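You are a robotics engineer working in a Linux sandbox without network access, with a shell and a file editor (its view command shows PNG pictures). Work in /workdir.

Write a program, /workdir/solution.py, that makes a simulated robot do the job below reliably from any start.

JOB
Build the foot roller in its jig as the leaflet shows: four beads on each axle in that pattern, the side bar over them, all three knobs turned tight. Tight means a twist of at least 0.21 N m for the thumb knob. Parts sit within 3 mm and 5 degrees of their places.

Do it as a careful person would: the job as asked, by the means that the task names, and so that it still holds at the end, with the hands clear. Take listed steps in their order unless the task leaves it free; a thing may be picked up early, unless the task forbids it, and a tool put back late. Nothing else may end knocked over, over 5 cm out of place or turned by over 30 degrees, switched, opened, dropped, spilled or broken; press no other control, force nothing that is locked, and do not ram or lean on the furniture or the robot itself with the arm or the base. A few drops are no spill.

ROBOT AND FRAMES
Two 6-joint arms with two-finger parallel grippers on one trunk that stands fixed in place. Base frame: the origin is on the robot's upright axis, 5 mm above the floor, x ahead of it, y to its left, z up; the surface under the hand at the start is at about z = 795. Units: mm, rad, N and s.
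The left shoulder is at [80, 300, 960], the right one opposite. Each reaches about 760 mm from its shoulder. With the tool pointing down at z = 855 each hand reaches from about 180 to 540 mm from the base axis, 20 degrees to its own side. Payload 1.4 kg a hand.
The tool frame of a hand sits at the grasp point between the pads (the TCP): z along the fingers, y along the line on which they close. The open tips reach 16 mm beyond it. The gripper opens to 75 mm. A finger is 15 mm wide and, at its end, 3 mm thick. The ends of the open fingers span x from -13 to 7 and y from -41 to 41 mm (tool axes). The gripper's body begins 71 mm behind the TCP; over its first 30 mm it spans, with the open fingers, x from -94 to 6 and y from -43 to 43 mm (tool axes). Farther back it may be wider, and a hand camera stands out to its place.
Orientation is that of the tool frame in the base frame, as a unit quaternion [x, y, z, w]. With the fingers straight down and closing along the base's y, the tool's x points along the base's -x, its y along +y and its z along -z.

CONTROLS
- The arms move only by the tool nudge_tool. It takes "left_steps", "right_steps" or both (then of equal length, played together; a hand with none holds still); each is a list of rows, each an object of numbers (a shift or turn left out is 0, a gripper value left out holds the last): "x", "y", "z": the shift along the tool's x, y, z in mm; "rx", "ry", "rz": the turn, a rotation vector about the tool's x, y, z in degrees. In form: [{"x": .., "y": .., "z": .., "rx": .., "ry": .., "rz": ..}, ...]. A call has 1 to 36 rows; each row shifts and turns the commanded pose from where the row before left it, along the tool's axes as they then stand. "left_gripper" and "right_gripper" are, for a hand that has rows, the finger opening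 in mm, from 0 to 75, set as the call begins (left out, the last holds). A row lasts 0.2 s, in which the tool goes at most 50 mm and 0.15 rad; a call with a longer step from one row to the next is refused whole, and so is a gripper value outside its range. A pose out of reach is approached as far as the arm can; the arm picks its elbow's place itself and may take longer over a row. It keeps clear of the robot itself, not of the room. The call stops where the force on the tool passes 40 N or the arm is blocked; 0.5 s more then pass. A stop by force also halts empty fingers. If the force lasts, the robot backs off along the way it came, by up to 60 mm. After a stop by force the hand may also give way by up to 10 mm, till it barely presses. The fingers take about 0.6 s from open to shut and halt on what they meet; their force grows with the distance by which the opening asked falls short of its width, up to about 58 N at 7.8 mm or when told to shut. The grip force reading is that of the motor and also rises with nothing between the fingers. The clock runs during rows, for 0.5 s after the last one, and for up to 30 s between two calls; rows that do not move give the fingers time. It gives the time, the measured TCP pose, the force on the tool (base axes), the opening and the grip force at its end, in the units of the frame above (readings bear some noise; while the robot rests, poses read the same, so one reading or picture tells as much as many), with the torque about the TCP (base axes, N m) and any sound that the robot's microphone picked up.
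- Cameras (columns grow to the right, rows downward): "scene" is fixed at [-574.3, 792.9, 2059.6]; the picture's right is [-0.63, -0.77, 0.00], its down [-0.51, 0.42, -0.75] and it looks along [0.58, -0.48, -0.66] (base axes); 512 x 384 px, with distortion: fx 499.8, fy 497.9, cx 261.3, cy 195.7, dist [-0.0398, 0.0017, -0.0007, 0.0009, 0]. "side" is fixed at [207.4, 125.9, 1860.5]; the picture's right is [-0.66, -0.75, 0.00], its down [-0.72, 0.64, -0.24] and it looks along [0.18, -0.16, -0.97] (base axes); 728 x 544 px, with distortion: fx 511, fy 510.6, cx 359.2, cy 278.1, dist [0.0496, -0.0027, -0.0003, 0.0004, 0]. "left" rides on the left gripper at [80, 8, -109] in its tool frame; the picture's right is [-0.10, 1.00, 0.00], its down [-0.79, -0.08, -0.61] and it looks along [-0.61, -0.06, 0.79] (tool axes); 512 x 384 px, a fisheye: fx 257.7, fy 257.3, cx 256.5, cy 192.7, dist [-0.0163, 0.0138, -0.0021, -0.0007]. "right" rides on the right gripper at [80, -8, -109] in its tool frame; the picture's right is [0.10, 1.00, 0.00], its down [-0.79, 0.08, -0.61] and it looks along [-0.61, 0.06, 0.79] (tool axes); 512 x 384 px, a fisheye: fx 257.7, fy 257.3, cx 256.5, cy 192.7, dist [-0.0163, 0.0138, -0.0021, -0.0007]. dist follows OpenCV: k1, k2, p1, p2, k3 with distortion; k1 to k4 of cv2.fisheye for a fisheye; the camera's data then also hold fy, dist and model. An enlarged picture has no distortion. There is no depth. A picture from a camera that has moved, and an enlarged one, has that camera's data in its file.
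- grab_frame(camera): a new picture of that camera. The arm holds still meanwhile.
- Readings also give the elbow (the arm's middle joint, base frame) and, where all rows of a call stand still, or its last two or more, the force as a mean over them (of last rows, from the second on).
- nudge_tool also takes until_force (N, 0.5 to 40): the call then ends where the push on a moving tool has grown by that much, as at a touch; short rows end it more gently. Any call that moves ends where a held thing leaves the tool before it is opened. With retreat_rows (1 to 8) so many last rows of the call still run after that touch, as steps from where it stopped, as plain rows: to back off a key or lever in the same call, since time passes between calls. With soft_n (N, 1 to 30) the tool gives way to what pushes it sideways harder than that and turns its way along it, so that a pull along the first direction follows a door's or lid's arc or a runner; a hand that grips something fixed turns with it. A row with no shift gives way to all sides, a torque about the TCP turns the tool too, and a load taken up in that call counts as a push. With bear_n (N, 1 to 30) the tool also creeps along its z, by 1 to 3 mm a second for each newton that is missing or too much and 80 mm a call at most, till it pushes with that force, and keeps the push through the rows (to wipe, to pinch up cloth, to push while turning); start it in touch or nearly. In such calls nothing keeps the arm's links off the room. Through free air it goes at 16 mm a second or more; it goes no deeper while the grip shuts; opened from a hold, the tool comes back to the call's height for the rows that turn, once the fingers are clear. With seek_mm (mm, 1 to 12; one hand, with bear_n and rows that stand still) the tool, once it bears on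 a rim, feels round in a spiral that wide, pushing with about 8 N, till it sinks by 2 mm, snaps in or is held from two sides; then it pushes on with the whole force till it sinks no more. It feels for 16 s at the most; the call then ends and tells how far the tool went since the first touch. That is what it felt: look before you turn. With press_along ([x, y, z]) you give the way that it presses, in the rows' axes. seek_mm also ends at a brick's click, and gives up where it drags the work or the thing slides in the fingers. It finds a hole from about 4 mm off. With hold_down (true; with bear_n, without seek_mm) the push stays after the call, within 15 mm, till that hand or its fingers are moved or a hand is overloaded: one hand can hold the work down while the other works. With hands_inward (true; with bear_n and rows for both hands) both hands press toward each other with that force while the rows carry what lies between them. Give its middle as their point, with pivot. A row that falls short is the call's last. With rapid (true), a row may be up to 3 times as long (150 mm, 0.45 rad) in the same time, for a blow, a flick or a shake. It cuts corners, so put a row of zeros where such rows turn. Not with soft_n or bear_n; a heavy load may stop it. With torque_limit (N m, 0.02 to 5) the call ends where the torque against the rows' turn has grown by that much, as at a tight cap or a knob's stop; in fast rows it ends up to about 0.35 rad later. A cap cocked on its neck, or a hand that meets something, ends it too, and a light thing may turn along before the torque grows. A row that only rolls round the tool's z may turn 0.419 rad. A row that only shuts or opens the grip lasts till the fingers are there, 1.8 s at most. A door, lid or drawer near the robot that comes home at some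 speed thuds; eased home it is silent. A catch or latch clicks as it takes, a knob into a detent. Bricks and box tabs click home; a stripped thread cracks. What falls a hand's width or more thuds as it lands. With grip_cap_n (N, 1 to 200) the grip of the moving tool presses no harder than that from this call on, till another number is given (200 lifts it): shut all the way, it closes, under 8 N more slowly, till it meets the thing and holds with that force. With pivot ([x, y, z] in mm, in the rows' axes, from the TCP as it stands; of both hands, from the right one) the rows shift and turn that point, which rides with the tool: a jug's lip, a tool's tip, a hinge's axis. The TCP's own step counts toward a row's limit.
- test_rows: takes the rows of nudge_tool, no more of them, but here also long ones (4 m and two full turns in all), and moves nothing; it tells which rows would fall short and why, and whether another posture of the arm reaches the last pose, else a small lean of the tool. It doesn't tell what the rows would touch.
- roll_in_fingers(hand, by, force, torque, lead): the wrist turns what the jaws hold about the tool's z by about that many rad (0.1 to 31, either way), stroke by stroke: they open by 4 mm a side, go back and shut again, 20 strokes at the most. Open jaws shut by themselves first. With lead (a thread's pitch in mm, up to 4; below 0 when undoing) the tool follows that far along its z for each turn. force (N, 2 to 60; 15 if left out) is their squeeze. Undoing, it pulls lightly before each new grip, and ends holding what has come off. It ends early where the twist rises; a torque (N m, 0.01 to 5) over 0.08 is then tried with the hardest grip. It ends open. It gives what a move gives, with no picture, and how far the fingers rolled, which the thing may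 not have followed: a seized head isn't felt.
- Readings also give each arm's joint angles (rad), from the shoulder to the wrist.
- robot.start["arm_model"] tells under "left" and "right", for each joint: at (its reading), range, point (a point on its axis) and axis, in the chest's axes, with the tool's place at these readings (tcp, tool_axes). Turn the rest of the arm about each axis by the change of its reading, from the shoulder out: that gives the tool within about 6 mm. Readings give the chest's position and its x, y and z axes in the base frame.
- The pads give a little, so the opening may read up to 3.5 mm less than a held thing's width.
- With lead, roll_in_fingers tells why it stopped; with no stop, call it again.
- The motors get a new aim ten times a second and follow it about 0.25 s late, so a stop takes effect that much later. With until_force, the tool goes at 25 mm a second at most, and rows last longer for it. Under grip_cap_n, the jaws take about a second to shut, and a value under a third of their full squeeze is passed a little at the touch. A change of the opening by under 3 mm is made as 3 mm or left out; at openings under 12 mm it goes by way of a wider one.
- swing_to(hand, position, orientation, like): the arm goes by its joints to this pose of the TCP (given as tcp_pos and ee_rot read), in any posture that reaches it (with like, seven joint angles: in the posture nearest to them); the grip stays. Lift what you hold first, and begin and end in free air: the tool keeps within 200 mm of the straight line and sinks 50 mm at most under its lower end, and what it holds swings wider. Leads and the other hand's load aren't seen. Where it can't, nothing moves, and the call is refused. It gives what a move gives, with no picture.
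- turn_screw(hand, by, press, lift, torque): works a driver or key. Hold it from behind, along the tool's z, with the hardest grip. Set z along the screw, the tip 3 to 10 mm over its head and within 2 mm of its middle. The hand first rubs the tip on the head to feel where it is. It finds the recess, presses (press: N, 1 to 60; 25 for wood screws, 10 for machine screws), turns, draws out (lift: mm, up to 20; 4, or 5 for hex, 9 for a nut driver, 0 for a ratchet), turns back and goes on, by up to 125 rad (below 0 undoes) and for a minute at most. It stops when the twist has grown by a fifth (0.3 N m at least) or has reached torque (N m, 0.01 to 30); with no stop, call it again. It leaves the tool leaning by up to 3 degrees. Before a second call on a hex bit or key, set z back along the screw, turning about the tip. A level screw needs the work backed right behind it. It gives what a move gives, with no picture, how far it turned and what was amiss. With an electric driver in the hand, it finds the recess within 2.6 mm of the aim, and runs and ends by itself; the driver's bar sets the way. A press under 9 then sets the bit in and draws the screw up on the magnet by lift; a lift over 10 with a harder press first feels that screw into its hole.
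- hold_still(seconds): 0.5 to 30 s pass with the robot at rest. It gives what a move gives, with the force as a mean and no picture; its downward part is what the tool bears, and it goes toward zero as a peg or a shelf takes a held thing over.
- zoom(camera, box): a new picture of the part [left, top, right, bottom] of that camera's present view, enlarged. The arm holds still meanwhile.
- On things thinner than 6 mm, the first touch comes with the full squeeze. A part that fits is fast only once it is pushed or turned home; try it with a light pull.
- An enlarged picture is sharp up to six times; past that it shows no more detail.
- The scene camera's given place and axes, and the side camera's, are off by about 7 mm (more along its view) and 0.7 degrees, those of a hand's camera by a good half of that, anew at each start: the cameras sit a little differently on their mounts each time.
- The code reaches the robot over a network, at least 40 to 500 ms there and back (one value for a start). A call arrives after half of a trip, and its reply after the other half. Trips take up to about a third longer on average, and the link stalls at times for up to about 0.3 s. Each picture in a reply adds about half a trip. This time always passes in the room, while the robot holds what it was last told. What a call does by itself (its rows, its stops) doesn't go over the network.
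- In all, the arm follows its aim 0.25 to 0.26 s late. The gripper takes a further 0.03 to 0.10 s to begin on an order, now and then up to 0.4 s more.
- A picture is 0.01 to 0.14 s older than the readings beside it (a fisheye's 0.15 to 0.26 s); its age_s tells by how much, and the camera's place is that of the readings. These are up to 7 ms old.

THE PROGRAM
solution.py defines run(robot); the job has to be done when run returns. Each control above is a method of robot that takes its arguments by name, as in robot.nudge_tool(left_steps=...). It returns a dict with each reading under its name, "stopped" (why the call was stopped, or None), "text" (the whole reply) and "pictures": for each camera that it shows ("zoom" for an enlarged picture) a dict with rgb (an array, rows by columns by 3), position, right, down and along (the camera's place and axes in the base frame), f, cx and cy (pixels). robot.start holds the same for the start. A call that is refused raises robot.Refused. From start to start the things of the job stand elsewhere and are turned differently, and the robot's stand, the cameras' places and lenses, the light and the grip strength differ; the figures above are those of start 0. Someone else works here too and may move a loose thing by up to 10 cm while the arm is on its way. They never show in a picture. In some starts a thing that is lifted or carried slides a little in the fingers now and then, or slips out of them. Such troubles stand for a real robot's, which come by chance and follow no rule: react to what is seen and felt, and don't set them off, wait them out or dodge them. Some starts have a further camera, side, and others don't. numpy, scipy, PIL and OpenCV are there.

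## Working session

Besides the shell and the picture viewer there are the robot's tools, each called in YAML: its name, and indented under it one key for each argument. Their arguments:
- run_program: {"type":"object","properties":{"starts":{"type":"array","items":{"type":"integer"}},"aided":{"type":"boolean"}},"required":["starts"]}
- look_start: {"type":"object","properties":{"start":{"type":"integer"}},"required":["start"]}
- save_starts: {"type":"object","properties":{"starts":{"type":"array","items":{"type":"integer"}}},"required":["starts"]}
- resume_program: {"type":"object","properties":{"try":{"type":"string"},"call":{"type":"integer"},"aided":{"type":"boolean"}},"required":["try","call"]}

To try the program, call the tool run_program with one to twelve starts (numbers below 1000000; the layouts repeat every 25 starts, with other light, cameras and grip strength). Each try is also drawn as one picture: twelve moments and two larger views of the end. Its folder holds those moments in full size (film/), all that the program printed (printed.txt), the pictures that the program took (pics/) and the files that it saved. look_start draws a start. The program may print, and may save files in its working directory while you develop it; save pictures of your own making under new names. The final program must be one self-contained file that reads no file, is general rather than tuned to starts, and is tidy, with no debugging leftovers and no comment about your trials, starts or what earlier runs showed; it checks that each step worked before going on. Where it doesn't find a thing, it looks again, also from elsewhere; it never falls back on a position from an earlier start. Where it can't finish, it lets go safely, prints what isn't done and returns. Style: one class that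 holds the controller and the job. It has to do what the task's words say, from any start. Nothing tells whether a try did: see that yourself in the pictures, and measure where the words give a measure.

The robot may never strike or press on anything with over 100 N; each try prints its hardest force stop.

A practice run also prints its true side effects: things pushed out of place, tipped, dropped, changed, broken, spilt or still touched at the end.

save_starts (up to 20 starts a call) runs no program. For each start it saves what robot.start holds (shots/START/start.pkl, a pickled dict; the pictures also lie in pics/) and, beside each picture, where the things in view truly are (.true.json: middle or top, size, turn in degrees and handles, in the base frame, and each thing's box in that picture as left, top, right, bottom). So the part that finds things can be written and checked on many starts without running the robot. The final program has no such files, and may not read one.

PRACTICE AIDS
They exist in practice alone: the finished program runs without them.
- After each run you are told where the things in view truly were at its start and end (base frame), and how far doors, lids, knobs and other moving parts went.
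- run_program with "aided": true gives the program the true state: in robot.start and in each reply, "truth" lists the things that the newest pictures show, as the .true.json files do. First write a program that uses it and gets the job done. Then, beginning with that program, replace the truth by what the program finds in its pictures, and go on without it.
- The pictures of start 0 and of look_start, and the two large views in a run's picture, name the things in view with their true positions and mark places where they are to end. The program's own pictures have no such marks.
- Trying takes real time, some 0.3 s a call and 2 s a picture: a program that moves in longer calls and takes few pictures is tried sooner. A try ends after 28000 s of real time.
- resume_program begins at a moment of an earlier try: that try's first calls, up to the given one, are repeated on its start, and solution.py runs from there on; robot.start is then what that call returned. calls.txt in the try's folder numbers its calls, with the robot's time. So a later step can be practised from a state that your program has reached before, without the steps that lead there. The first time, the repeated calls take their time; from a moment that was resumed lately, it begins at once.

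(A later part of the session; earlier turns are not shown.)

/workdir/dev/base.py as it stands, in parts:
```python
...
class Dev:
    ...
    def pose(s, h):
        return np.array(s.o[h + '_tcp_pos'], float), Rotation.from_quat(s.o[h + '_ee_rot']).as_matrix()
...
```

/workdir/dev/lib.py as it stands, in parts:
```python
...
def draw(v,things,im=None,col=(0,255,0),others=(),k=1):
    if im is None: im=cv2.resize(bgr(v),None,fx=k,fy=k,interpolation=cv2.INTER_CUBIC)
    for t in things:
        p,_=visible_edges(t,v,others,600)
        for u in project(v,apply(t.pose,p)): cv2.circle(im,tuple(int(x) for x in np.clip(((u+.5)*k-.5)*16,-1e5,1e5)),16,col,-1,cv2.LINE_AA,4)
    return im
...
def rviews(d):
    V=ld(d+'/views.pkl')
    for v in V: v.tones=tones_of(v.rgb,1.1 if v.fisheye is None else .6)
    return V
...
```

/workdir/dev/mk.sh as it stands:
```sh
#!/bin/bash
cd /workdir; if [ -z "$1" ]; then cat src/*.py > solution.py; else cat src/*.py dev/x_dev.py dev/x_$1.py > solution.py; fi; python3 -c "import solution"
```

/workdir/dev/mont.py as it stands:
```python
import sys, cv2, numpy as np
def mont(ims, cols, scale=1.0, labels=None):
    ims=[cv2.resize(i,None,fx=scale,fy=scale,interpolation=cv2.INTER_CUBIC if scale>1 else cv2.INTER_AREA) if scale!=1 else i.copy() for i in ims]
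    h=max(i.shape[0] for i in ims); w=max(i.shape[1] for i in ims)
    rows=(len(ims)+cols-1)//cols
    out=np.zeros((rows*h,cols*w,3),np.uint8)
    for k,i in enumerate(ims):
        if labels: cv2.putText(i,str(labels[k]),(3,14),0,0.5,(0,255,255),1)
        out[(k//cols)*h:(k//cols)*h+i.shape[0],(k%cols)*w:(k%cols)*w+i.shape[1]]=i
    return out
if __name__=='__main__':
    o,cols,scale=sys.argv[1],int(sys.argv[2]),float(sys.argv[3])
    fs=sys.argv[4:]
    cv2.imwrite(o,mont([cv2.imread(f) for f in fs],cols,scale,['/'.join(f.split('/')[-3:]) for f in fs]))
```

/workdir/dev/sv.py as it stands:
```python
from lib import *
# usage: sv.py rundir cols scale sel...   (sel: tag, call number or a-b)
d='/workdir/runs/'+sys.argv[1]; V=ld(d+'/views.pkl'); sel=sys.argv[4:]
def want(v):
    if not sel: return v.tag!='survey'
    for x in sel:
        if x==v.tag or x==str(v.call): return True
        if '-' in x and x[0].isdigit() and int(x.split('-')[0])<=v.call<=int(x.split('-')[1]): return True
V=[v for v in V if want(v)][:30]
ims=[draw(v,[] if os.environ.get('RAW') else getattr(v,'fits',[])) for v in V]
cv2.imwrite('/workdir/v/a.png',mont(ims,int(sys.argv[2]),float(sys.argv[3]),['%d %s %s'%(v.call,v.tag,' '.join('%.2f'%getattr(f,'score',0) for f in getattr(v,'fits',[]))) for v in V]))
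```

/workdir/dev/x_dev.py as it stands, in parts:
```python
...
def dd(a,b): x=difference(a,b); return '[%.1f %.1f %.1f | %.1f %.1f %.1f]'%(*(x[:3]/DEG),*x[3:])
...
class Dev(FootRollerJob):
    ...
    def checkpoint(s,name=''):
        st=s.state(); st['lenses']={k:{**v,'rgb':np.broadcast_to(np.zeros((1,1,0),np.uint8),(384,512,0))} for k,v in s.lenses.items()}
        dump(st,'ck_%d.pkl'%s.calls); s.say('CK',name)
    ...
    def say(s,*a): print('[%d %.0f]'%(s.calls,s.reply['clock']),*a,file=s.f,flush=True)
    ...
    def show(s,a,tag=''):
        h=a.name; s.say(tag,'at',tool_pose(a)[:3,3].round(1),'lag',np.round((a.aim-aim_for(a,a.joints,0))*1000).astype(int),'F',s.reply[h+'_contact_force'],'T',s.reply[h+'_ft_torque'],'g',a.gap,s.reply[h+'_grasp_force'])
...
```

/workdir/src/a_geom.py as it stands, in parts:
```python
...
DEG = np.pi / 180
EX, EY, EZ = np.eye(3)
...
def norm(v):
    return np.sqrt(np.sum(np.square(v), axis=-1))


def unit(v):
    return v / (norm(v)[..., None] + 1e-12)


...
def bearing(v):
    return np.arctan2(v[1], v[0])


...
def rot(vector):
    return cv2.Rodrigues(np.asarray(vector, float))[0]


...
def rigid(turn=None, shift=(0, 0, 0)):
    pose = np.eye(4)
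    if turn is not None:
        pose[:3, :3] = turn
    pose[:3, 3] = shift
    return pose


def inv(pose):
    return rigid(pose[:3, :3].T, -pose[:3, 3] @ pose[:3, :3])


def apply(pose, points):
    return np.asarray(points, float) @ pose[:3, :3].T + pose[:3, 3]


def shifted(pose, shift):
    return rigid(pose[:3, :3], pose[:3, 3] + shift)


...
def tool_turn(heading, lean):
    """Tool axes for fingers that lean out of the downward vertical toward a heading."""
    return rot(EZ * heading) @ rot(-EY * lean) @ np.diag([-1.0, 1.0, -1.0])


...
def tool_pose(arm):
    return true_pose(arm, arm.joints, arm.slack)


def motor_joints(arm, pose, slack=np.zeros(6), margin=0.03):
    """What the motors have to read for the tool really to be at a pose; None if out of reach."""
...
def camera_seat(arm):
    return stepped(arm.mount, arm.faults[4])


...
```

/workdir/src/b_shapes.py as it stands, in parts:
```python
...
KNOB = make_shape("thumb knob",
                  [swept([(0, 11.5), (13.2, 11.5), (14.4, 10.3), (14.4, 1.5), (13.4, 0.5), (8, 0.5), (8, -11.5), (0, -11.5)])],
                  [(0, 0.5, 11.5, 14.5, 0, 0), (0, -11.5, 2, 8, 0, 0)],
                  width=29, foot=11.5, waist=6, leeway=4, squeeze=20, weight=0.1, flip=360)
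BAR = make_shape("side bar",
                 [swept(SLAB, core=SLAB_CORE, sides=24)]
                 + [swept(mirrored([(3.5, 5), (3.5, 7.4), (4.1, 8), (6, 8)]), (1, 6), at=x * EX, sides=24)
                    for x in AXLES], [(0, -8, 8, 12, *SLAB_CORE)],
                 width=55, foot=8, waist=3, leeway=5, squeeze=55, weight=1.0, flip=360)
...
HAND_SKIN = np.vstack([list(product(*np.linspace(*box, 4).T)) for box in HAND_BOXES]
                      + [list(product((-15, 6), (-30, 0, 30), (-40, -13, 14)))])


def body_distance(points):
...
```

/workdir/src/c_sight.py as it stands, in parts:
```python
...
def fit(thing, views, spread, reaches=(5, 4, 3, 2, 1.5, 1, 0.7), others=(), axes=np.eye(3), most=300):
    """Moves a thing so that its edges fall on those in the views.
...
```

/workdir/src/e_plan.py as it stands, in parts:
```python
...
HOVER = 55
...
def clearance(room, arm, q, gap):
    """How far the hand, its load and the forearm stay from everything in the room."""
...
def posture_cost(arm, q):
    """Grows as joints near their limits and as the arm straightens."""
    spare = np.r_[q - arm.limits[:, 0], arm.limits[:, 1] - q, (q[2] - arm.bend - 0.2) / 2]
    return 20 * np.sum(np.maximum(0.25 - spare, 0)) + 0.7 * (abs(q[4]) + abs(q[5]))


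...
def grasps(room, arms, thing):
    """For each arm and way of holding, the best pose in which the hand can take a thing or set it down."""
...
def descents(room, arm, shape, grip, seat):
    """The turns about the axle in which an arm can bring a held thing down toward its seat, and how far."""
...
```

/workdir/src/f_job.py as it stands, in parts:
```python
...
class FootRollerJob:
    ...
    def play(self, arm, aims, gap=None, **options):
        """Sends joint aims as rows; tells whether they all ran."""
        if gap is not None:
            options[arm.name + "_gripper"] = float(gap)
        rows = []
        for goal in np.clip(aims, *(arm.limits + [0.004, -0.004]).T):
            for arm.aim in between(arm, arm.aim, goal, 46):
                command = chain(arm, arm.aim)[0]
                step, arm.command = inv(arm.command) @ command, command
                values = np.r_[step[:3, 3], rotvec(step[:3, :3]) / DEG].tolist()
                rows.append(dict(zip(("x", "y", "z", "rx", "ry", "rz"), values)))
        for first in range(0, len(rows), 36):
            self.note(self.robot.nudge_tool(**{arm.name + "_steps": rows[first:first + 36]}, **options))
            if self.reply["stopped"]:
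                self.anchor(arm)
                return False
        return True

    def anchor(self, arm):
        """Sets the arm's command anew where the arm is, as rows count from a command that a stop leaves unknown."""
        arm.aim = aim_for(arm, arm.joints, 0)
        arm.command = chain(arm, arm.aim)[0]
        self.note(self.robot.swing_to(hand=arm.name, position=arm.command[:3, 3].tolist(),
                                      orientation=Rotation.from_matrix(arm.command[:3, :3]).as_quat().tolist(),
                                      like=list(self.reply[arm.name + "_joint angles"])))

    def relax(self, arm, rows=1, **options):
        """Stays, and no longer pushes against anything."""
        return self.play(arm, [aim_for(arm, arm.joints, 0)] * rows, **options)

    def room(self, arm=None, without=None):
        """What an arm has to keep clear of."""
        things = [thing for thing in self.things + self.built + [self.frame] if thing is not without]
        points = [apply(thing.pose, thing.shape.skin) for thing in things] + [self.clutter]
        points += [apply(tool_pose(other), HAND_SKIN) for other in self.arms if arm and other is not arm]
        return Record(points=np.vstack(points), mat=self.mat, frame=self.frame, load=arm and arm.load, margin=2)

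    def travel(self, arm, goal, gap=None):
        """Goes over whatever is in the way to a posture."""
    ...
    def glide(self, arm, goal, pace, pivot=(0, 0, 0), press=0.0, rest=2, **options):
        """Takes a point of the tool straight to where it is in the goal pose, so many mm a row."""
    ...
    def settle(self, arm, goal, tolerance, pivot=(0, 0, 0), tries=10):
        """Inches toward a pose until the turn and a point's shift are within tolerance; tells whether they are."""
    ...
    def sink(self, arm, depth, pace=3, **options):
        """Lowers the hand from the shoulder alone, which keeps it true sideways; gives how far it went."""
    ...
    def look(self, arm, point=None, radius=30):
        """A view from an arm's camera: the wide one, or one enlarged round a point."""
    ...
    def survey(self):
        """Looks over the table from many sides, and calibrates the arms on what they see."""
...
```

run_program:
  starts: [0]
  aided: true

```text
start 0: the program ran to its end; ended at 268 s after 152 calls; force stops 0; side effects: none; picture: runs/013_start0/film.png
truly, at the start (base frame, mm): grooved roller bead middle [558.0, -206.0, 814.0], turned -113.0 degrees; knobbly roller bead middle [506.0, 197.0, 817.0], turned -85.0 degrees; knobbly roller bead middle [333.0, -276.0, 817.0], turned -88.0 degrees; grooved roller bead middle [271.0, 151.0, 817.0], turned -112.0 degrees; smooth roller bead middle [421.0, 322.0, 808.0], turned -29.0 degrees; grooved roller bead middle [409.0, -342.0, 815.0], turned 134.0 degrees; grooved roller bead middle [269.0, 252.0, 817.0], turned -108.0 degrees; smooth roller bead middle [325.0, -347.0, 814.0], turned -60.0 degrees; grooved roller bead middle [305.0, -188.0, 817.0], turned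 -21.0 degrees; knobbly roller bead middle [536.0, -316.0, 817.0], turned 11.0 degrees; knobbly roller bead middle [350.0, 104.0, 817.0], turned 116.0 degrees; grooved roller bead middle [346.0, 280.0, 813.0], turned -62.0 degrees; roller side bar middle [368.0, -35.0, 820.0], turned -88.0 degrees; thumb knob middle [284.0, -105.0, 816.0], turned -1.0 degrees; thumb knob middle [418.0, 133.0, 816.0], turned -145.0 degrees; thumb knob middle [281.0, 80.0, 816.0], turned -168.0 degrees
truly, at the end (base frame, mm): grooved roller bead middle [467.0, -92.0, 833.0], turned -89.0 degrees; knobbly roller bead middle [506.0, 197.0, 817.0], turned -85.0 degrees; knobbly roller bead middle [333.0, -276.0, 817.0], turned -88.0 degrees; grooved roller bead middle [271.0, 151.0, 817.0], turned -112.0 degrees; smooth roller bead middle [421.0, 322.0, 808.0], turned -29.0 degrees; grooved roller bead middle [409.0, -342.0, 815.0], turned 134.0 degrees; grooved roller bead middle [465.0, 28.0, 833.0], turned -113.0 degrees; smooth roller bead middle [325.0, -348.0, 814.0], turned -60.0 degrees; grooved roller bead middle [305.0, -188.0, 817.0], turned -21.0 degrees; knobbly roller bead middle [536.0, -316.0, 817.0], turned 11.0 degrees; knobbly roller bead middle [350.0, 104.0, 817.0], turned 116.0 degrees; grooved roller bead middle [346.0, 280.0, 813.0], turned -62.0 degrees; roller side bar middle [368.0, -35.0, 820.0], turned -88.0 degrees; thumb knob middle [284.0, -105.0, 816.0], turned -1.0 degrees; thumb knob middle [418.0, 133.0, 816.0], turned -145.0 degrees; thumb knob middle [281.0, 80.0, 816.0], turned -168.0 degrees
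```

```bash
cd /workdir && cat runs/013_start0/log.txt | cut -c1-260; python3 dev/sv.py 013_start0 4 0.75 70-112
```

```text
[70 116] CK survey
[70 116] [447.34 -36.03  23.14]
[70 116] ('left', 35.0, 0) 11.5887674048665 [250.48 248.77  21.7 ]
[71 149] hover at [243.7 252.   75.4] lag [ -8   3 -14  -3  -7 -13] F [-0.7, 0.8, 0.2] T [0.0, 0.04, 0.0] g 56.2 0.0
[71 149] [0.1 1.0 -0.3 | -4.5 1.5 -5.5]
[72 149] seen [-0.5 -1.3 -0.0 | -0.0 -0.2 0.5] 0.59797828924973
[73 151] TEXT left hand out of reach, approached as far as the arm can: row 7 (row 7: the arm would meet the robot's body; short by 4.0 mm and 0.0 rad)
[73 151] down [0.2 0.7 0.1 | -1.1 0.3 2.0]
[81 159] settled True 8 [0.2 1.0 -0.3 | -1.3 -0.8 0.8]
[83 161] gripped at [244.5 249.3  26.3] lag [  1   0   0 -11   1   1] F [-0.3, 1.0, -0.5] T [-0.01, -0.02, -0.01] g 40.0 27.9
[83 161] [0.3 1.6 -0.3 | -3.5 -0.8 -0.0]
[84 164] lifted at [242.3 250.   82.3] lag [  3 -15   0 -10   9   7] F [-0.4, -1.0, -2.1] T [0.0, 0.01, 0.07] g 40.0 28.9
[84 164] [0.4 2.7 -0.4 | -5.8 -0.3 1.0]
[85 164] held 0.5801721450419249 [0.0 -0.1 -0.0 | -2.0 -2.3 0.9] [-0.55 -0.01 -0.83 -4.26  0.24  7.33]
[85 164] way 130.0 46.0 4.258484376170661
[86 170] over [0.1 0.4 0.1 | -0.3 1.6 0.1]
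[96 180] settled False 10 [1.9 4.0 -0.4 | -1.5 1.1 2.2]
[97 180] bead [0.6 0.4 -0.1 | 0.1 -0.1 -0.0] 0.47806675010793814 frame [0.1 -0.2 0.2 | 1.3 -0.1 0.5] 0.5647165492843461
[107 191] settled False 10 [1.7 3.6 -0.6 | 1.2 -0.7 3.1]
[108 191] bead [-0.1 0.1 -0.0 | 0.5 -0.4 0.6] 0.45468698003349695 frame [0.1 -0.2 0.4 | 0.8 -0.1 -0.5] 0.48534796295865895
[108 191] CK over
[109 194] in at [442.2  29.  153. ] lag [-11 -32  39 -35 -18 -10] F [2.4, -1.3, 0.8] T [0.02, 0.03, -0.05] g 40.0 28.3
[109 194] [-0.1 0.5 0.1 | 2.5 0.6 1.6]
[119 204] settled False 10 [0.4 2.9 0.2 | -1.5 1.8 1.6]
[120 206] sink 10.867254565845883 [1.2 4.1 0.2 | 0.1 0.9 6.8]
[121 210] low at [439.8  28.3  86.6] lag [ -8  17  29 -35 -21   6] F [0.3, 0.2, 1.8] T [-0.01, 0.04, 0.0] g 40.0 28.2
[121 210] [-0.1 0.6 -0.3 | 0.1 -0.1 1.2]
[123 211] open at [439.6  28.8  87.8] lag [ -4   1   4 -10  -2   0] F [-2.6, 1.4, -1.1] T [-0.08, 0.02, 0.01] g 51.0 0.2
[126 220] ('right', 35.0, 0) 11.902265662304856 [ 537.76 -209.42   17.47]
[127 227] hover at [ 538.  -210.1   79.1] lag [-2 31 -6 10  4  4] F [-2.3, -1.2, -0.2] T [0.03, -0.05, 0.03] g 56.0 0.0
[127 227] [0.4 -0.6 0.3 | 1.3 1.0 1.7]
[128 227] seen [-0.2 -1.1 0.0 | 3.1 -2.1 0.9] 0.5934449680690391
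[129 230] down [-0.1 -0.3 -0.2 | 1.8 0.5 1.0]
[130 231] settled True 1 [-0.2 0.5 -0.1 | -1.4 -0.0 1.3]
[132 233] gripped at [ 537.4 -211.7   24.7] lag [-1  1  0 -4  0  0] F [-2.0, -1.1, -0.4] T [0.01, 0.0, -0.02] g 41.0 28.9
[132 233] [-0.3 0.6 -0.1 | -2.2 0.0 1.6]
[133 236] lifted at [ 538.9 -211.7   78.8] lag [ -8 -44  17  -7  -3 -11] F [-0.2, -0.3, -3.1] T [0.02, -0.01, -0.06] g 41.0 29.3
[133 236] [-0.4 1.0 -0.1 | -0.9 1.5 0.7]
[134 236] held 0.6009574800548758 [-0.5 -1.4 0.2 | 2.1 0.6 0.8] [-0.54 -0.01 -0.84  0.22  0.43  7.89]
[134 236] way 130.0 46.0 4.295564154955129
[135 241] over [-0.1 0.5 -0.8 | 0.4 -2.8 -2.9]
[138 244] settled True 3 [0.5 0.7 -0.0 | -0.5 -0.6 -0.1]
[139 244] bead [-0.2 0.2 0.0 | -0.1 0.2 0.0] 0.5646623199210449 frame [0.0 -0.1 -0.4 | -0.2 -0.6 -0.1] 0.6084762147591289
[139 244] settled True 0 [0.3 1.0 0.4 | 0.3 0.3 0.1]
[140 244] bead [0.0 -0.1 0.0 | -0.6 -0.6 -0.3] 0.581317404930972 frame [0.0 -0.1 -0.4 | -0.3 -0.7 -0.1] 0.6003456632789151
[140 244] CK over
[141 247] in at [447.4 -99.5 156.6] lag [  8 -26  29 -19  11   7] F [3.1, 0.5, 1.2] T [-0.02, 0.06, 0.06] g 41.0 29.5
[141 247] [0.2 -0.1 -0.3 | 3.1 -0.1 1.8]
[142 248] settled True 1 [0.1 0.7 -0.1 | -0.2 -0.6 0.1]
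[143 250] sink 16.553748038191088 [-0.6 2.7 0.0 | 0.0 0.5 -0.5]
[144 253] low at [444.9 -98.7  88. ] lag [  6  15  18 -16  16 -11] F [-0.8, 0.5, 1.0] T [0.0, 0.02, -0.03] g 41.0 29.6
[144 253] [0.3 0.3 -0.0 | 0.5 0.7 -0.7]
[146 255] push at [447.8 -99.7  83.5] lag [-11  17 -12 -33   1 -15] F [-5.4, -1.1, 1.5] T [-0.03, 0.0, -0.01] g 41.0 29.7
[146 255] [-0.6 2.9 0.4 | 3.5 -0.3 -5.2]
[147 257] push at [453.2 -99.8  81.8] lag [-16  24 -19 -95  30 -22] F [-8.7, -2.5, 1.7] T [-0.01, 0.09, -0.04] g 41.0 28.8
[147 257] [-0.9 4.7 0.6 | 8.9 -0.4 -7.0]
[148 259] push at [445.1 -98.8  86.1] lag [  7 -32  23 -20  16   6] F [2.8, 1.0, -0.4] T [0.0, 0.01, 0.04] g 41.0 28.7
[148 259] [0.2 0.6 -0.1 | 0.8 0.6 -2.7]
[149 260] open at [446.  -98.8  85.8] lag [ 1 -1 -2  7 -2  1] F [-0.6, -1.3, 0.7] T [0.04, -0.03, -0.02] g 51.0 0.1
```

View /workdir/v/a.png

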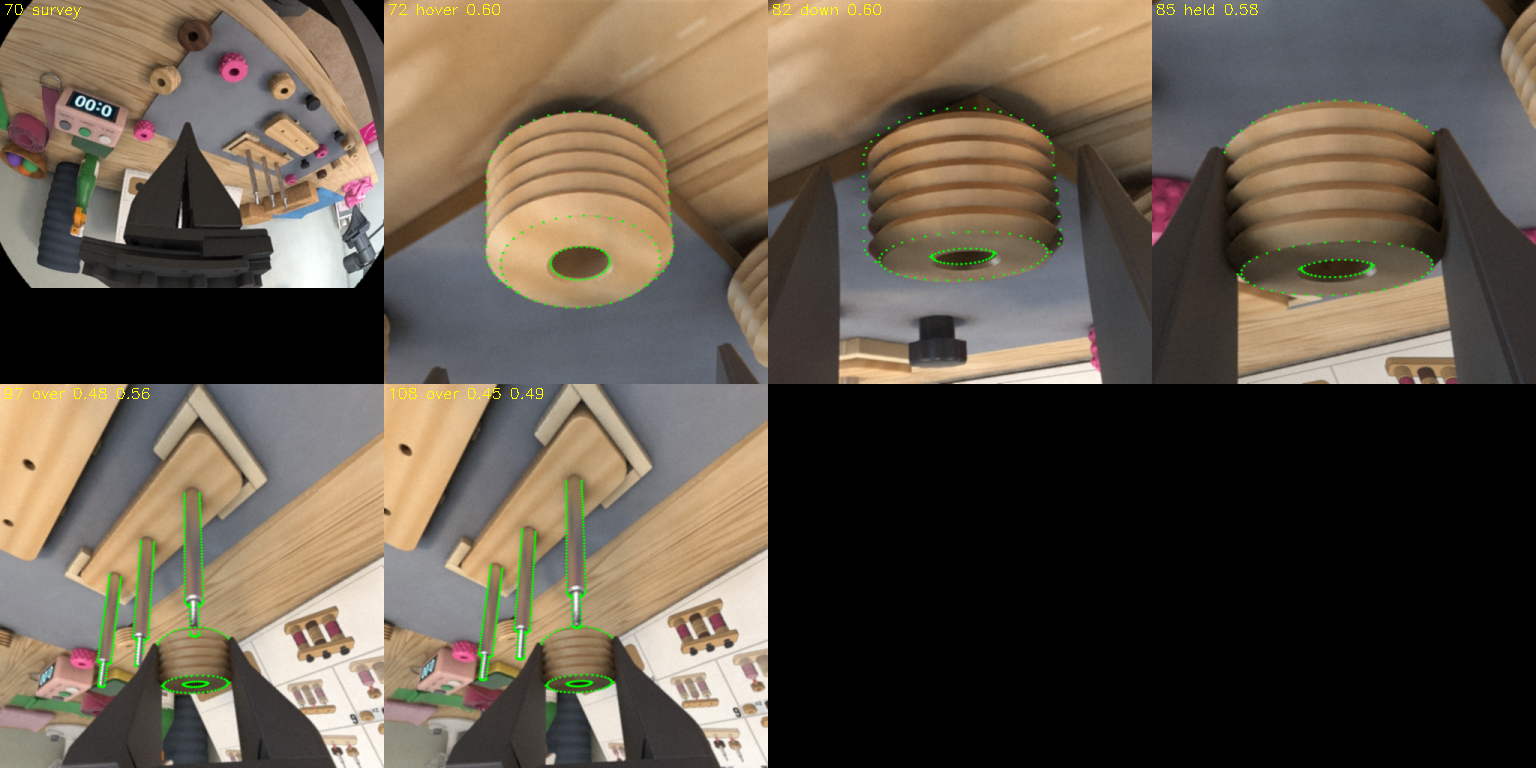

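```bash
cd /workdir && python3 - <<'E'
p='src/f_job.py'; s=open(p).read()
s=s.replace("""            if self.reply["stopped"]:
                self.anchor(arm)""","""            if self.reply["stopped"] or "out of reach" in self.reply["text"]:
                self.anchor(arm)""")
s=s.replace("""+ [self.clutter]
""","""+ [self.clutter]
        points += [PEDESTAL + each.base * [1, 1, 0] for each in self.arms]
""")
open(p,'w').write(s)
p='src/b_shapes.py'; s=open(p).read()
s=s.replace('''(-40, -13, 14)))])
''','''(-40, -13, 14)))])
PEDESTAL = np.array([(75 * np.cos(a), 75 * np.sin(a), z) for a in np.arange(-1.6, 1.7, 0.2) for z in range(0, 220, 20)])
''')
open(p,'w').write(s)
E
cat >> src/e_plan.py <<'E'


def vantage(room, arm, point, blockers, rival=None):
    """A posture from which an arm's camera sees a point past the blockers, across a rival line of sight."""
    options = []
    seat = camera_seat(arm)
    for heading, lean, away in product(range(-120, 121, 15), (0, 15, 30, 45, 60), (200, 260, 330)):
        turn = tool_turn(heading * DEG, lean * DEG)
        sight = turn @ rot(EY * 20 * DEG) @ seat[:3, 2]
        q = motor_joints(arm, rigid(turn, point - away * sight - turn @ seat[:3, 3]), margin=0.1)
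        if q is not None and (point - (away - 150) * sight)[2] > 30:
            across = 0 if rival is None else abs(unit(sight[:2]) @ unit(rival[:2]))
            options.append((away / 50 + 10 * across + abs(lean - 40) / 20 + posture_cost(arm, q) / 2, q, sight))
    for _, q, sight in sorted(options, key=lambda each: each[0]):
        ray = point - sight * np.c_[30:200:10]
        if norm(blockers[:, None] - ray).min(initial=99) > 18 and clearance(room, arm, q, arm.gap) > 25:
            return q
    return None
E
cat > dev/x_b.py <<'E'
def tol(r,xy,z): return np.array([r*DEG]*3+[xy,xy,z])
def pick(d,g):
    a,t=g.arm,g.thing; R={55:110,42:35,29:26}[t.shape.width]
    d.travel(a,motor_joints(a,shifted(g.tool,HOVER*g.up)),g.gap)
    d.tag='hover'; v=d.look(a,t.pose[:3,3],R+5)
    f=fit(t,[v],[.01,.01,.03,4,4,1.5],others=[o for o in d.things if o is not t]); v.fits=[f]; d.say('seen',dd(f.pose,t.pose),f.score)
    tool=f.pose@inv(t.pose)@g.tool
    d.glide(a,tool,8); c=d.calls
    ok=d.settle(a,tool,tol(2,1.5,1.5)); d.say('settled',ok,d.calls-c,dd(tool_pose(a),tool))
    d.relax(a,7,gap=0,grip_cap_n=t.shape.squeeze); d.show(a,'gripped'); d.say(dd(tool_pose(a),tool))
    a.load=Record(shape=t.shape,pose=inv(tool_pose(a))@f.pose); d.things=[o for o in d.things if o is not t]
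    d.glide(a,shifted(tool_pose(a),HOVER*g.up),8,rest=3); d.say('lifted',dd(tool_pose(a),shifted(tool,HOVER*g.up)))
    T=tool_pose(a); h=Record(shape=t.shape,pose=T@a.load.pose)
    d.tag='held'; v=d.look(a,h.pose[:3,3],R); f=fit(h,[v],[.05,.1,.05,3,2,3],axes=T[:3,:3]); v.fits=[f]
    d.say('held',f.score,dd(inv(T)@f.pose,a.load.pose),(inv(T)@f.pose)[:3,2:].T.ravel()); a.load.pose=inv(T)@f.pose
def align(d,a,o,w,shape,T6):
    F=d.frame; R={55:110,42:35,29:26}[shape.width]
    at=lambda z: shifted(w.goal,z*EZ)@inv(a.load.pose)
    d.travel(a,motor_joints(a,at(w.top+9))); d.say('over',dd(tool_pose(a),at(w.top+9)))
    P=w.goal[:3,3]+w.top*EZ; T=tool_pose(a)
    d.travel(o,vantage(d.room(o),o,P-8*EZ,apply(T,HAND_SKIN),(T@camera_seat(a))[:3,2]))
    for i in range(3):
        T=tool_pose(a); hh=Record(shape=shape,pose=T@a.load.pose); V=[]
        for e in (a,o):
            d.tag='reg'; v=d.look(e,apply(F.pose,100*EZ),100); ff=fit(F,[v],[.003,.003,.01,3,3,3],others=[hh]+d.built); v.fits=[ff]
            d.tag='over'; v=d.look(e,hh.pose[:3,3]-8*EZ,R); v.pose=F.pose@inv(ff.pose)@v.pose; V.append(v)
            f=fit(hh,[v],[.03,.1,.03,3,2,3],axes=T[:3,:3]); d.say(e.name,'thing',dd(f.pose,hh.pose),round(f.score,2),'frame',dd(ff.pose,F.pose),round(ff.score,2))
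        f=fit(hh,V,[.03,.1,.03,3,2,3],axes=T[:3,:3])
        for v in V: v.fits=[f,F]
        d.say('both',dd(f.pose,hh.pose),round(f.score,2),'miss',dd(f.pose,shifted(w.goal,(w.top+4)*EZ)))
        a.load.pose=inv(T)@f.pose
        c=d.calls; ok=d.settle(a,at(w.top+4),T6,apply(a.load.pose,-shape.foot*EZ),15); d.say('settled',ok,d.calls-c,dd(tool_pose(a),at(w.top+4)))
        if d.calls==c: break
    return at
def main(d):
    d.survey(); F=d.frame; a,o=d.R,d.L
    t=[t for t in d.things if t.shape is BAR][0]
    pick(d,grasps(d.room(without=t),[a],t)[a.name,40,30])
    seat=F.pose@rigid(shift=114*EZ); w=max(descents(d.room(),a,BAR,inv(a.load.pose),seat),key=lambda w:w.merit)
    at=align(d,a,o,w,BAR,np.r_[1.2*DEG,1.2*DEG,.5*DEG,.7,.7,2]); d.checkpoint('barover')
    d.say('sink',d.sink(a,12),dd(tool_pose(a),at(w.top-8)))
    d.glide(a,at(0),3,press=1); d.show(a,'low'); d.say(dd(tool_pose(a),at(0)))
    d.tag='low'; d.look(o,seat[:3,3],110)
    a.load=None; d.relax(a,4,gap=69); d.glide(a,shifted(tool_pose(a),40*EZ),8)
    d.built.append(Record(shape=BAR,pose=seat)); d.tag='after'; v=d.look(o,seat[:3,3],110); v.fits=[d.built[0]]
    d.travel(o,o.park)
    t=min([t for t in d.things if t.shape is KNOB],key=lambda t:t.pose[1,3])
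    pick(d,grasps(d.room(without=t),[a],t)[a.name,40,0])
    seat=F.pose@rigid(shift=(-60,0,133.5)); W=descents(d.room(),a,KNOB,inv(a.load.pose),seat)
    d.say([(round(bearing((w.goal@inv(a.load.pose))[:3,2])/DEG),round(w.merit)) for w in W])
    w=min(W,key=lambda w:abs(bearing((w.goal@inv(a.load.pose))[:3,2])-80*DEG))
    d.w=w; at=align(d,a,o,w,KNOB,np.r_[1.5*DEG,1.5*DEG,5*DEG,.5,.5,2]); d.checkpoint('knobover')
E
dev/mk.sh b
```

```text
(no output)
```

run_program:
  starts: [0]
  aided: true

```text
start 0: the program ran to its end; ended at 146 s after 120 calls; force stops 0; side effects: fr knob0 is still touched; picture: runs/014_start0/film.png
truly, at the start (base frame, mm): grooved roller bead middle [558.0, -206.0, 814.0], turned -113.0 degrees; knobbly roller bead middle [506.0, 197.0, 817.0], turned -85.0 degrees; knobbly roller bead middle [333.0, -276.0, 817.0], turned -88.0 degrees; grooved roller bead middle [271.0, 151.0, 817.0], turned -112.0 degrees; smooth roller bead middle [421.0, 322.0, 808.0], turned -29.0 degrees; grooved roller bead middle [409.0, -342.0, 815.0], turned 134.0 degrees; grooved roller bead middle [269.0, 252.0, 817.0], turned -108.0 degrees; smooth roller bead middle [325.0, -347.0, 814.0], turned -60.0 degrees; grooved roller bead middle [305.0, -188.0, 817.0], turned -21.0 degrees; knobbly roller bead middle [536.0, -316.0, 817.0], turned 11.0 degrees; knobbly roller bead middle [350.0, 104.0, 817.0], turned 116.0 degrees; grooved roller bead middle [346.0, 280.0, 813.0], turned -62.0 degrees; roller side bar middle [368.0, -35.0, 820.0], turned -88.0 degrees; thumb knob middle [284.0, -105.0, 816.0], turned -1.0 degrees; thumb knob middle [418.0, 133.0, 816.0], turned -145.0 degrees; thumb knob middle [281.0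, 80.0, 816.0], turned -168.0 degrees
truly, at the end (base frame, mm): grooved roller bead middle [558.0, -206.0, 814.0], turned -113.0 degrees; knobbly roller bead middle [506.0, 197.0, 817.0], turned -85.0 degrees; knobbly roller bead middle [333.0, -276.0, 817.0], turned -88.0 degrees; grooved roller bead middle [271.0, 151.0, 817.0], turned -112.0 degrees; smooth roller bead middle [421.0, 322.0, 808.0], turned -29.0 degrees; grooved roller bead middle [409.0, -342.0, 815.0], turned 134.0 degrees; grooved roller bead middle [269.0, 252.0, 817.0], turned -108.0 degrees; smooth roller bead middle [325.0, -348.0, 814.0], turned -60.0 degrees; grooved roller bead middle [305.0, -188.0, 817.0], turned -21.0 degrees; knobbly roller bead middle [536.0, -316.0, 817.0], turned 11.0 degrees; knobbly roller bead middle [350.0, 104.0, 817.0], turned 116.0 degrees; grooved roller bead middle [346.0, 280.0, 813.0], turned -62.0 degrees; roller side bar middle [467.0, -28.0, 958.0], turned -86.0 degrees; thumb knob middle [470.0, -87.0, 978.0], turned 41.0 degrees; thumb knob middle [418.0, 133.0, 816.0], turned -145.0 degrees; thumb knob middle [281.0, 80.0, 816.0], turned -168.0 degrees
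```

```bash
cd /workdir && cat runs/014_start0/log.txt | cut -c1-260; python3 dev/sv.py 014_start0 5 0.6
```

```text
[4 9] seen [-0.2 0.2 -0.1 | 0.6 0.0 -0.3] 0.501701577206381
[5 12] settled True 0 [0.2 -0.3 -0.3 | 0.3 -0.3 -0.2]
[6 14] gripped at [346.1 -71.5  31.8] lag [  2   2   0 -14  14  -2] F [-0.6, -0.8, 1.9] T [-0.03, -0.03, 0.01] g 54.5 57.8
[6 14] [0.5 0.7 -0.0 | -3.7 0.1 0.2]
[7 16] lifted [0.5 0.9 -0.0 | -5.4 -1.0 -2.4]
[8 16] held 0.3906468039126412 [0.7 -2.0 2.8 | -2.3 1.9 -0.8] [ -0.62  -0.01  -0.78 -22.78  -1.8   25.97]
[9 21] over [-0.1 0.5 -0.3 | -1.2 0.3 -3.4]
[12 26] right thing [2.0 -0.2 0.2 | 0.1 0.5 -1.1] 0.29 frame [0.0 -0.0 0.0 | -0.2 -0.2 -0.4] 0.25
[14 26] left thing [2.0 -0.2 -0.2 | -0.8 0.3 0.1] 0.14 frame [0.0 0.0 -0.0 | 2.0 2.6 -0.0] 0.53
[14 26] both [2.0 -0.5 0.2 | 0.3 0.2 -0.8] 0.22 miss [1.9 0.1 -0.1 | -1.0 0.5 0.7]
[29 42] settled False 15 [1.8 -0.2 0.1 | -0.6 0.3 0.5]
[31 42] right thing [0.1 0.1 0.2 | -0.4 0.5 0.5] 0.3 frame [0.0 -0.0 -0.0 | 0.0 -0.3 -1.0] 0.26
[33 42] left thing [1.4 -0.5 -0.6 | -1.1 -0.4 2.1] 0.14 frame [0.0 0.0 -0.0 | 2.1 2.5 0.0] 0.55
[33 42] both [0.0 0.2 0.1 | -0.2 0.1 0.7] 0.21 miss [1.9 -0.0 0.3 | -0.8 0.7 2.3]
[48 59] settled False 15 [1.0 -0.4 -0.0 | 1.0 0.3 2.6]
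[50 59] right thing [0.0 -0.1 -0.1 | -0.2 0.0 -1.0] 0.28 frame [0.0 -0.0 0.0 | 0.1 -0.0 -0.4] 0.25
[52 59] left thing [1.3 -0.1 -0.2 | -0.3 -0.6 0.5] 0.13 frame [0.0 0.0 -0.0 | 2.2 2.6 -0.1] 0.53
[52 59] both [0.2 0.2 -0.4 | 0.2 -0.1 -0.7] 0.2 miss [1.2 -0.2 -0.5 | 1.3 0.3 2.5]
[67 75] settled False 15 [0.7 0.1 -0.0 | 0.0 0.7 1.7]
[67 75] CK barover
[68 77] sink 1.562528394646506 [1.0 0.2 -0.0 | 1.2 1.9 12.1]
[69 80] low at [449.7 -66.6 170.7] lag [  8  22  44 -15  44  -5] F [1.8, -0.1, 8.7] T [-0.3, 0.07, -0.04] g 54.5 58.0
[69 80] [2.4 -2.3 0.1 | 2.1 3.3 25.3]
[76 97] seen [0.0 0.1 -0.1 | -1.4 -1.1 1.6] 0.4382114928987456
[77 99] TEXT right hand out of reach, approached as far as the arm can: row 7 (row 7: the arm would meet the robot's body; short by 4.0 mm and 0.0 rad)
[88 110] settled False 10 [-0.1 0.2 -0.0 | 0.7 0.7 2.5]
[89 112] gripped at [ 263.7 -108.6   38.5] lag [ 0 24  1 -2 -2  2] F [1.7, 1.2, -0.3] T [0.01, 0.02, 0.07] g 28.0 17.3
[89 112] [0.7 -0.8 0.0 | 2.7 2.4 8.4]
[90 115] lifted [1.1 -2.0 -0.0 | 1.6 -0.5 12.9]
[91 115] held 0.42914417945660654 [-0.3 0.2 0.3 | 0.0 0.1 -1.3] [-0.66 -0.01 -0.75 12.27  0.57 12.54]
[91 115] [(-49, 8), (-39, 11), (-29, 11), (-19, 11), (-9, 11), (1, 11), (11, 12), (21, 12), (31, 12), (41, 12), (51, 12), (61, 11), (71, 11), (81, 11), (91, 11), (101, 10)]
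[92 121] over [0.3 -1.4 -0.2 | -2.2 -0.5 10.8]
[95 129] right thing [0.2 0.6 -0.0 | 0.4 -0.5 -0.7] 0.35 frame [-0.0 -0.0 -0.1 | -0.5 0.4 0.5] 0.42
[97 129] left thing [2.1 0.7 0.1 | 0.8 2.5 -1.3] 0.42 frame [0.0 0.0 0.3 | 2.2 3.1 1.1] 0.49
[97 129] both [1.0 1.5 0.1 | 0.7 2.2 -1.4] 0.41 miss [1.3 0.1 -0.2 | -1.1 1.8 14.3]
[107 140] TEXT right hand out of reach, approached as far as the arm can: row 1 (row 1: the arm would meet the other arm; short by 3.0 mm and 0.017 rad)
[108 141] settled False 11 [0.8 0.4 2.4 | 1.7 1.9 12.2]
[110 141] right thing [-2.1 0.2 -0.1 | -0.6 -2.4 -2.0] 0.46 frame [0.0 -0.0 -0.1 | 0.0 1.0 3.1] 0.39
[112 141] left thing [-0.8 1.6 -0.0 | -0.8 0.4 0.1] 0.47 frame [0.0 0.0 0.3 | 2.3 3.1 1.0] 0.48
[112 141] both [3.5 0.3 0.1 | -0.8 -1.6 -0.8] 0.2 miss [4.3 0.6 2.5 | 0.7 0.7 11.4]
[113 142] TEXT right hand out of reach, approached as far as the arm can: row 1 (row 1: the arm would meet the other arm; short by 4.0 mm and 0.017 rad)
[114 143] settled False 2 [2.3 0.1 1.6 | 1.0 1.4 12.1]
[116 143] right thing [-6.0 0.4 -0.3 | 0.7 -1.6 1.8] 0.44 frame [0.0 -0.0 -0.1 | -0.6 0.1 0.6] 0.42
[118 143] left thing [-3.6 1.6 -0.1 | -0.6 1.8 0.1] 0.39 frame [0.0 0.0 0.3 | 2.2 3.1 1.4] 0.49
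[118 143] both [-3.0 0.8 -0.2 | 0.7 1.9 0.1] 0.35 miss [-0.7 1.0 1.4 | 1.7 4.1 12.2]
[119 145] TEXT right hand out of reach, approached as far as the arm can: row 1 (row 1: the arm would meet the other arm; short by 3.0 mm and 0.017 rad)
[120 146] settled False 2 [-1.0 -0.9 5.1 | 1.7 4.3 12.1]
[120 146] CK knobover
```

View /workdir/v/a.png

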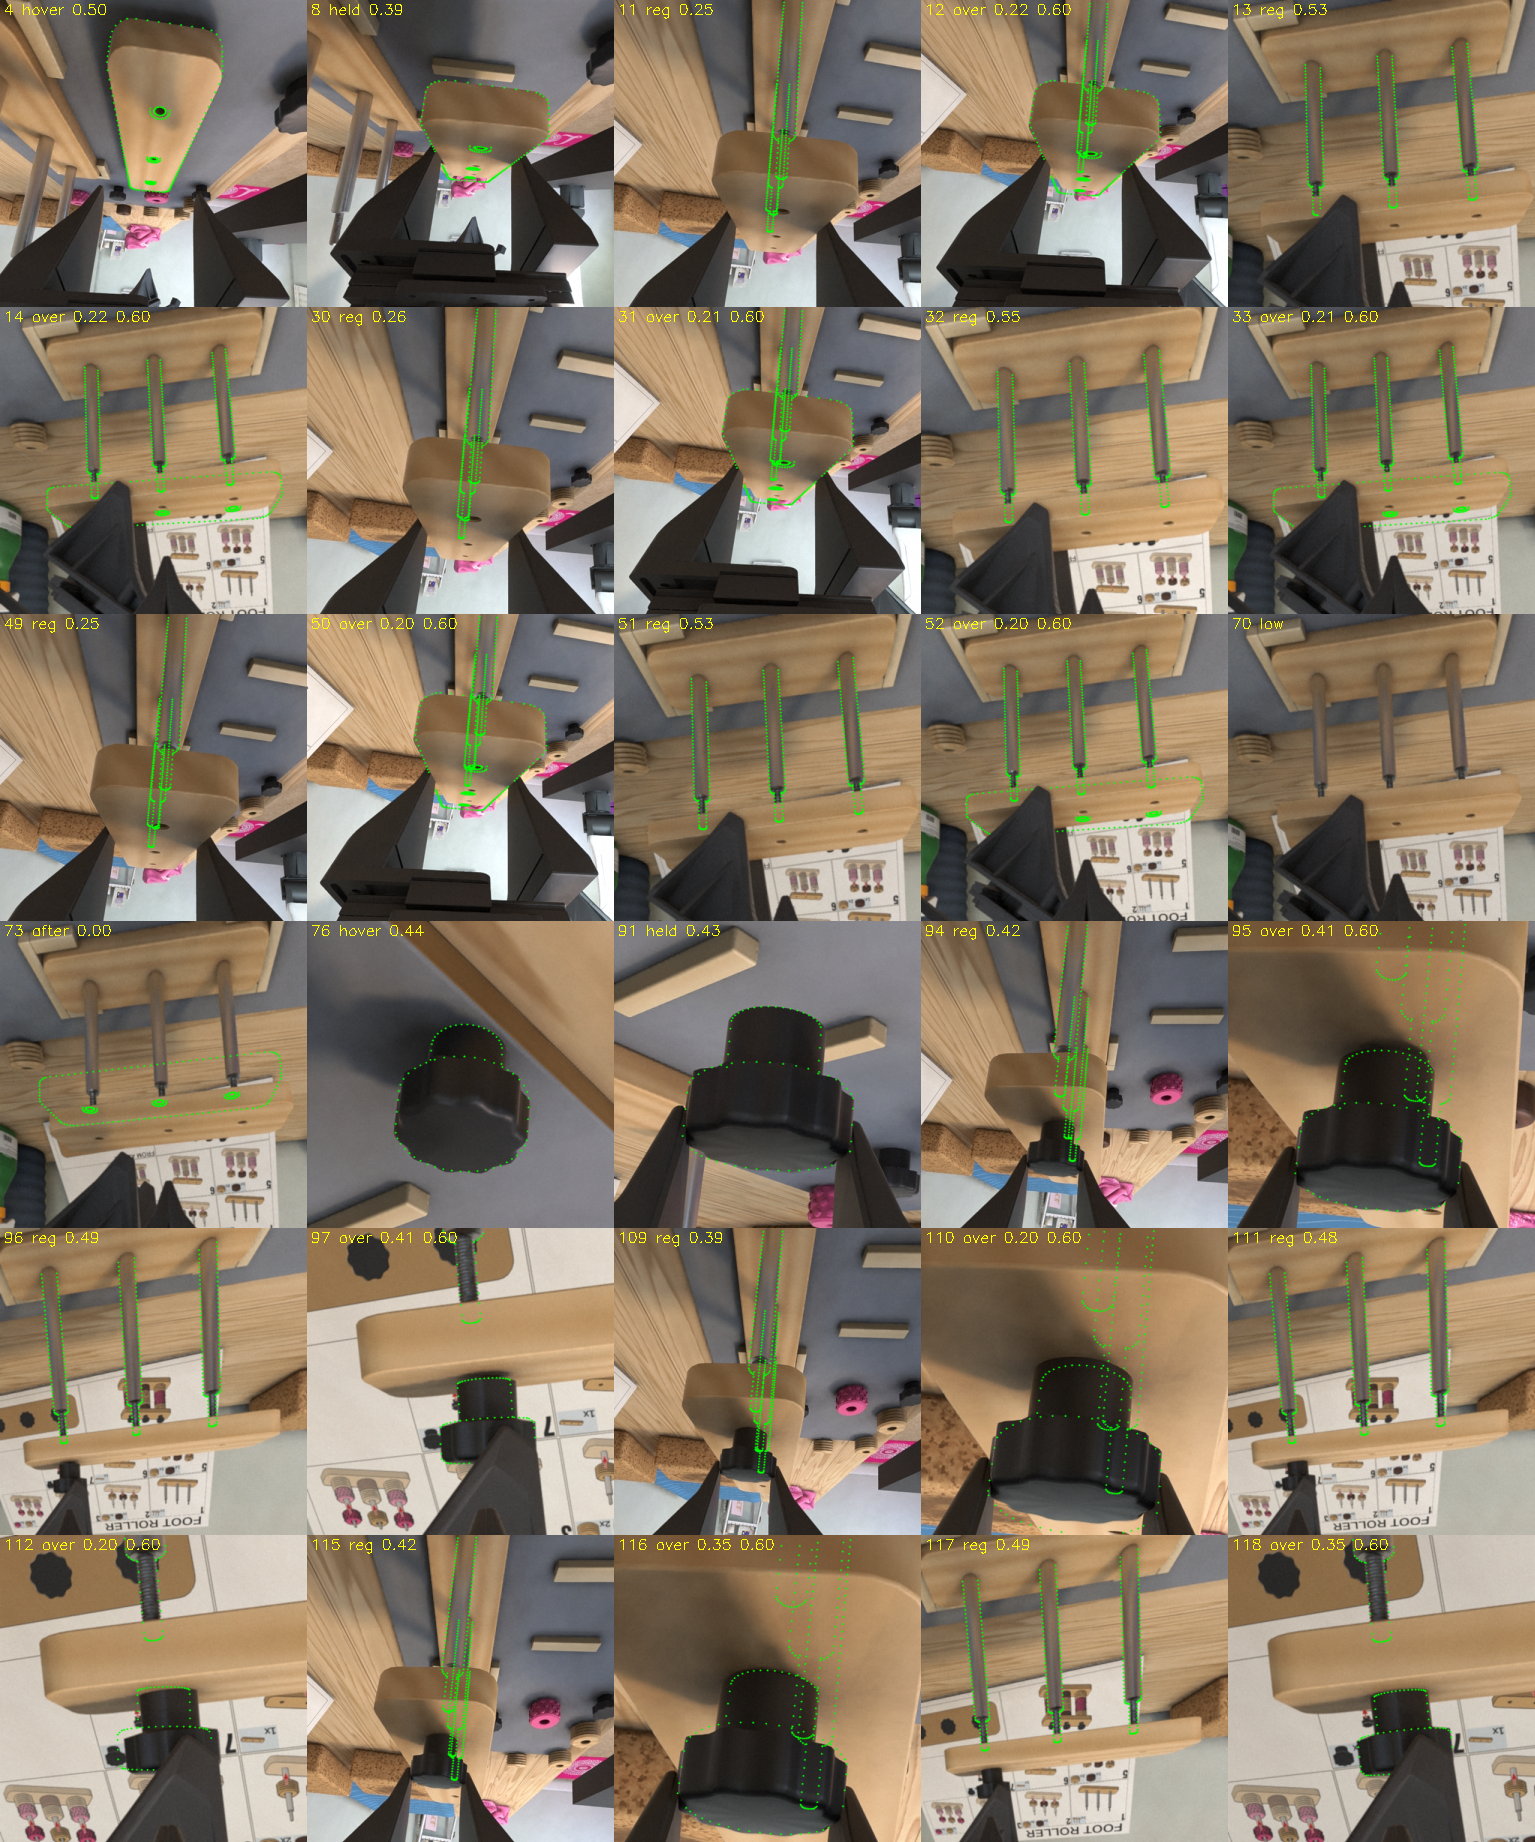

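```bash
cd /workdir && cat > dev/t14.py <<'E'
from lib import *
V={v.call:v for v in rviews('/workdir/runs/014_start0')}
ims=[draw(V[4],V[4].fits,k=2)[30:730,200:900],draw(V[8],V[8].fits,k=3)[350:1050,400:1100],draw(V[52],V[52].fits,k=2)[300:1000,0:700],draw(V[52],V[52].fits,k=2)[300:1000,324:]]
cv2.imwrite('/workdir/v/a.png',mont(ims,2,1))
E
python3 dev/t14.py
```

```text
(no output)
```

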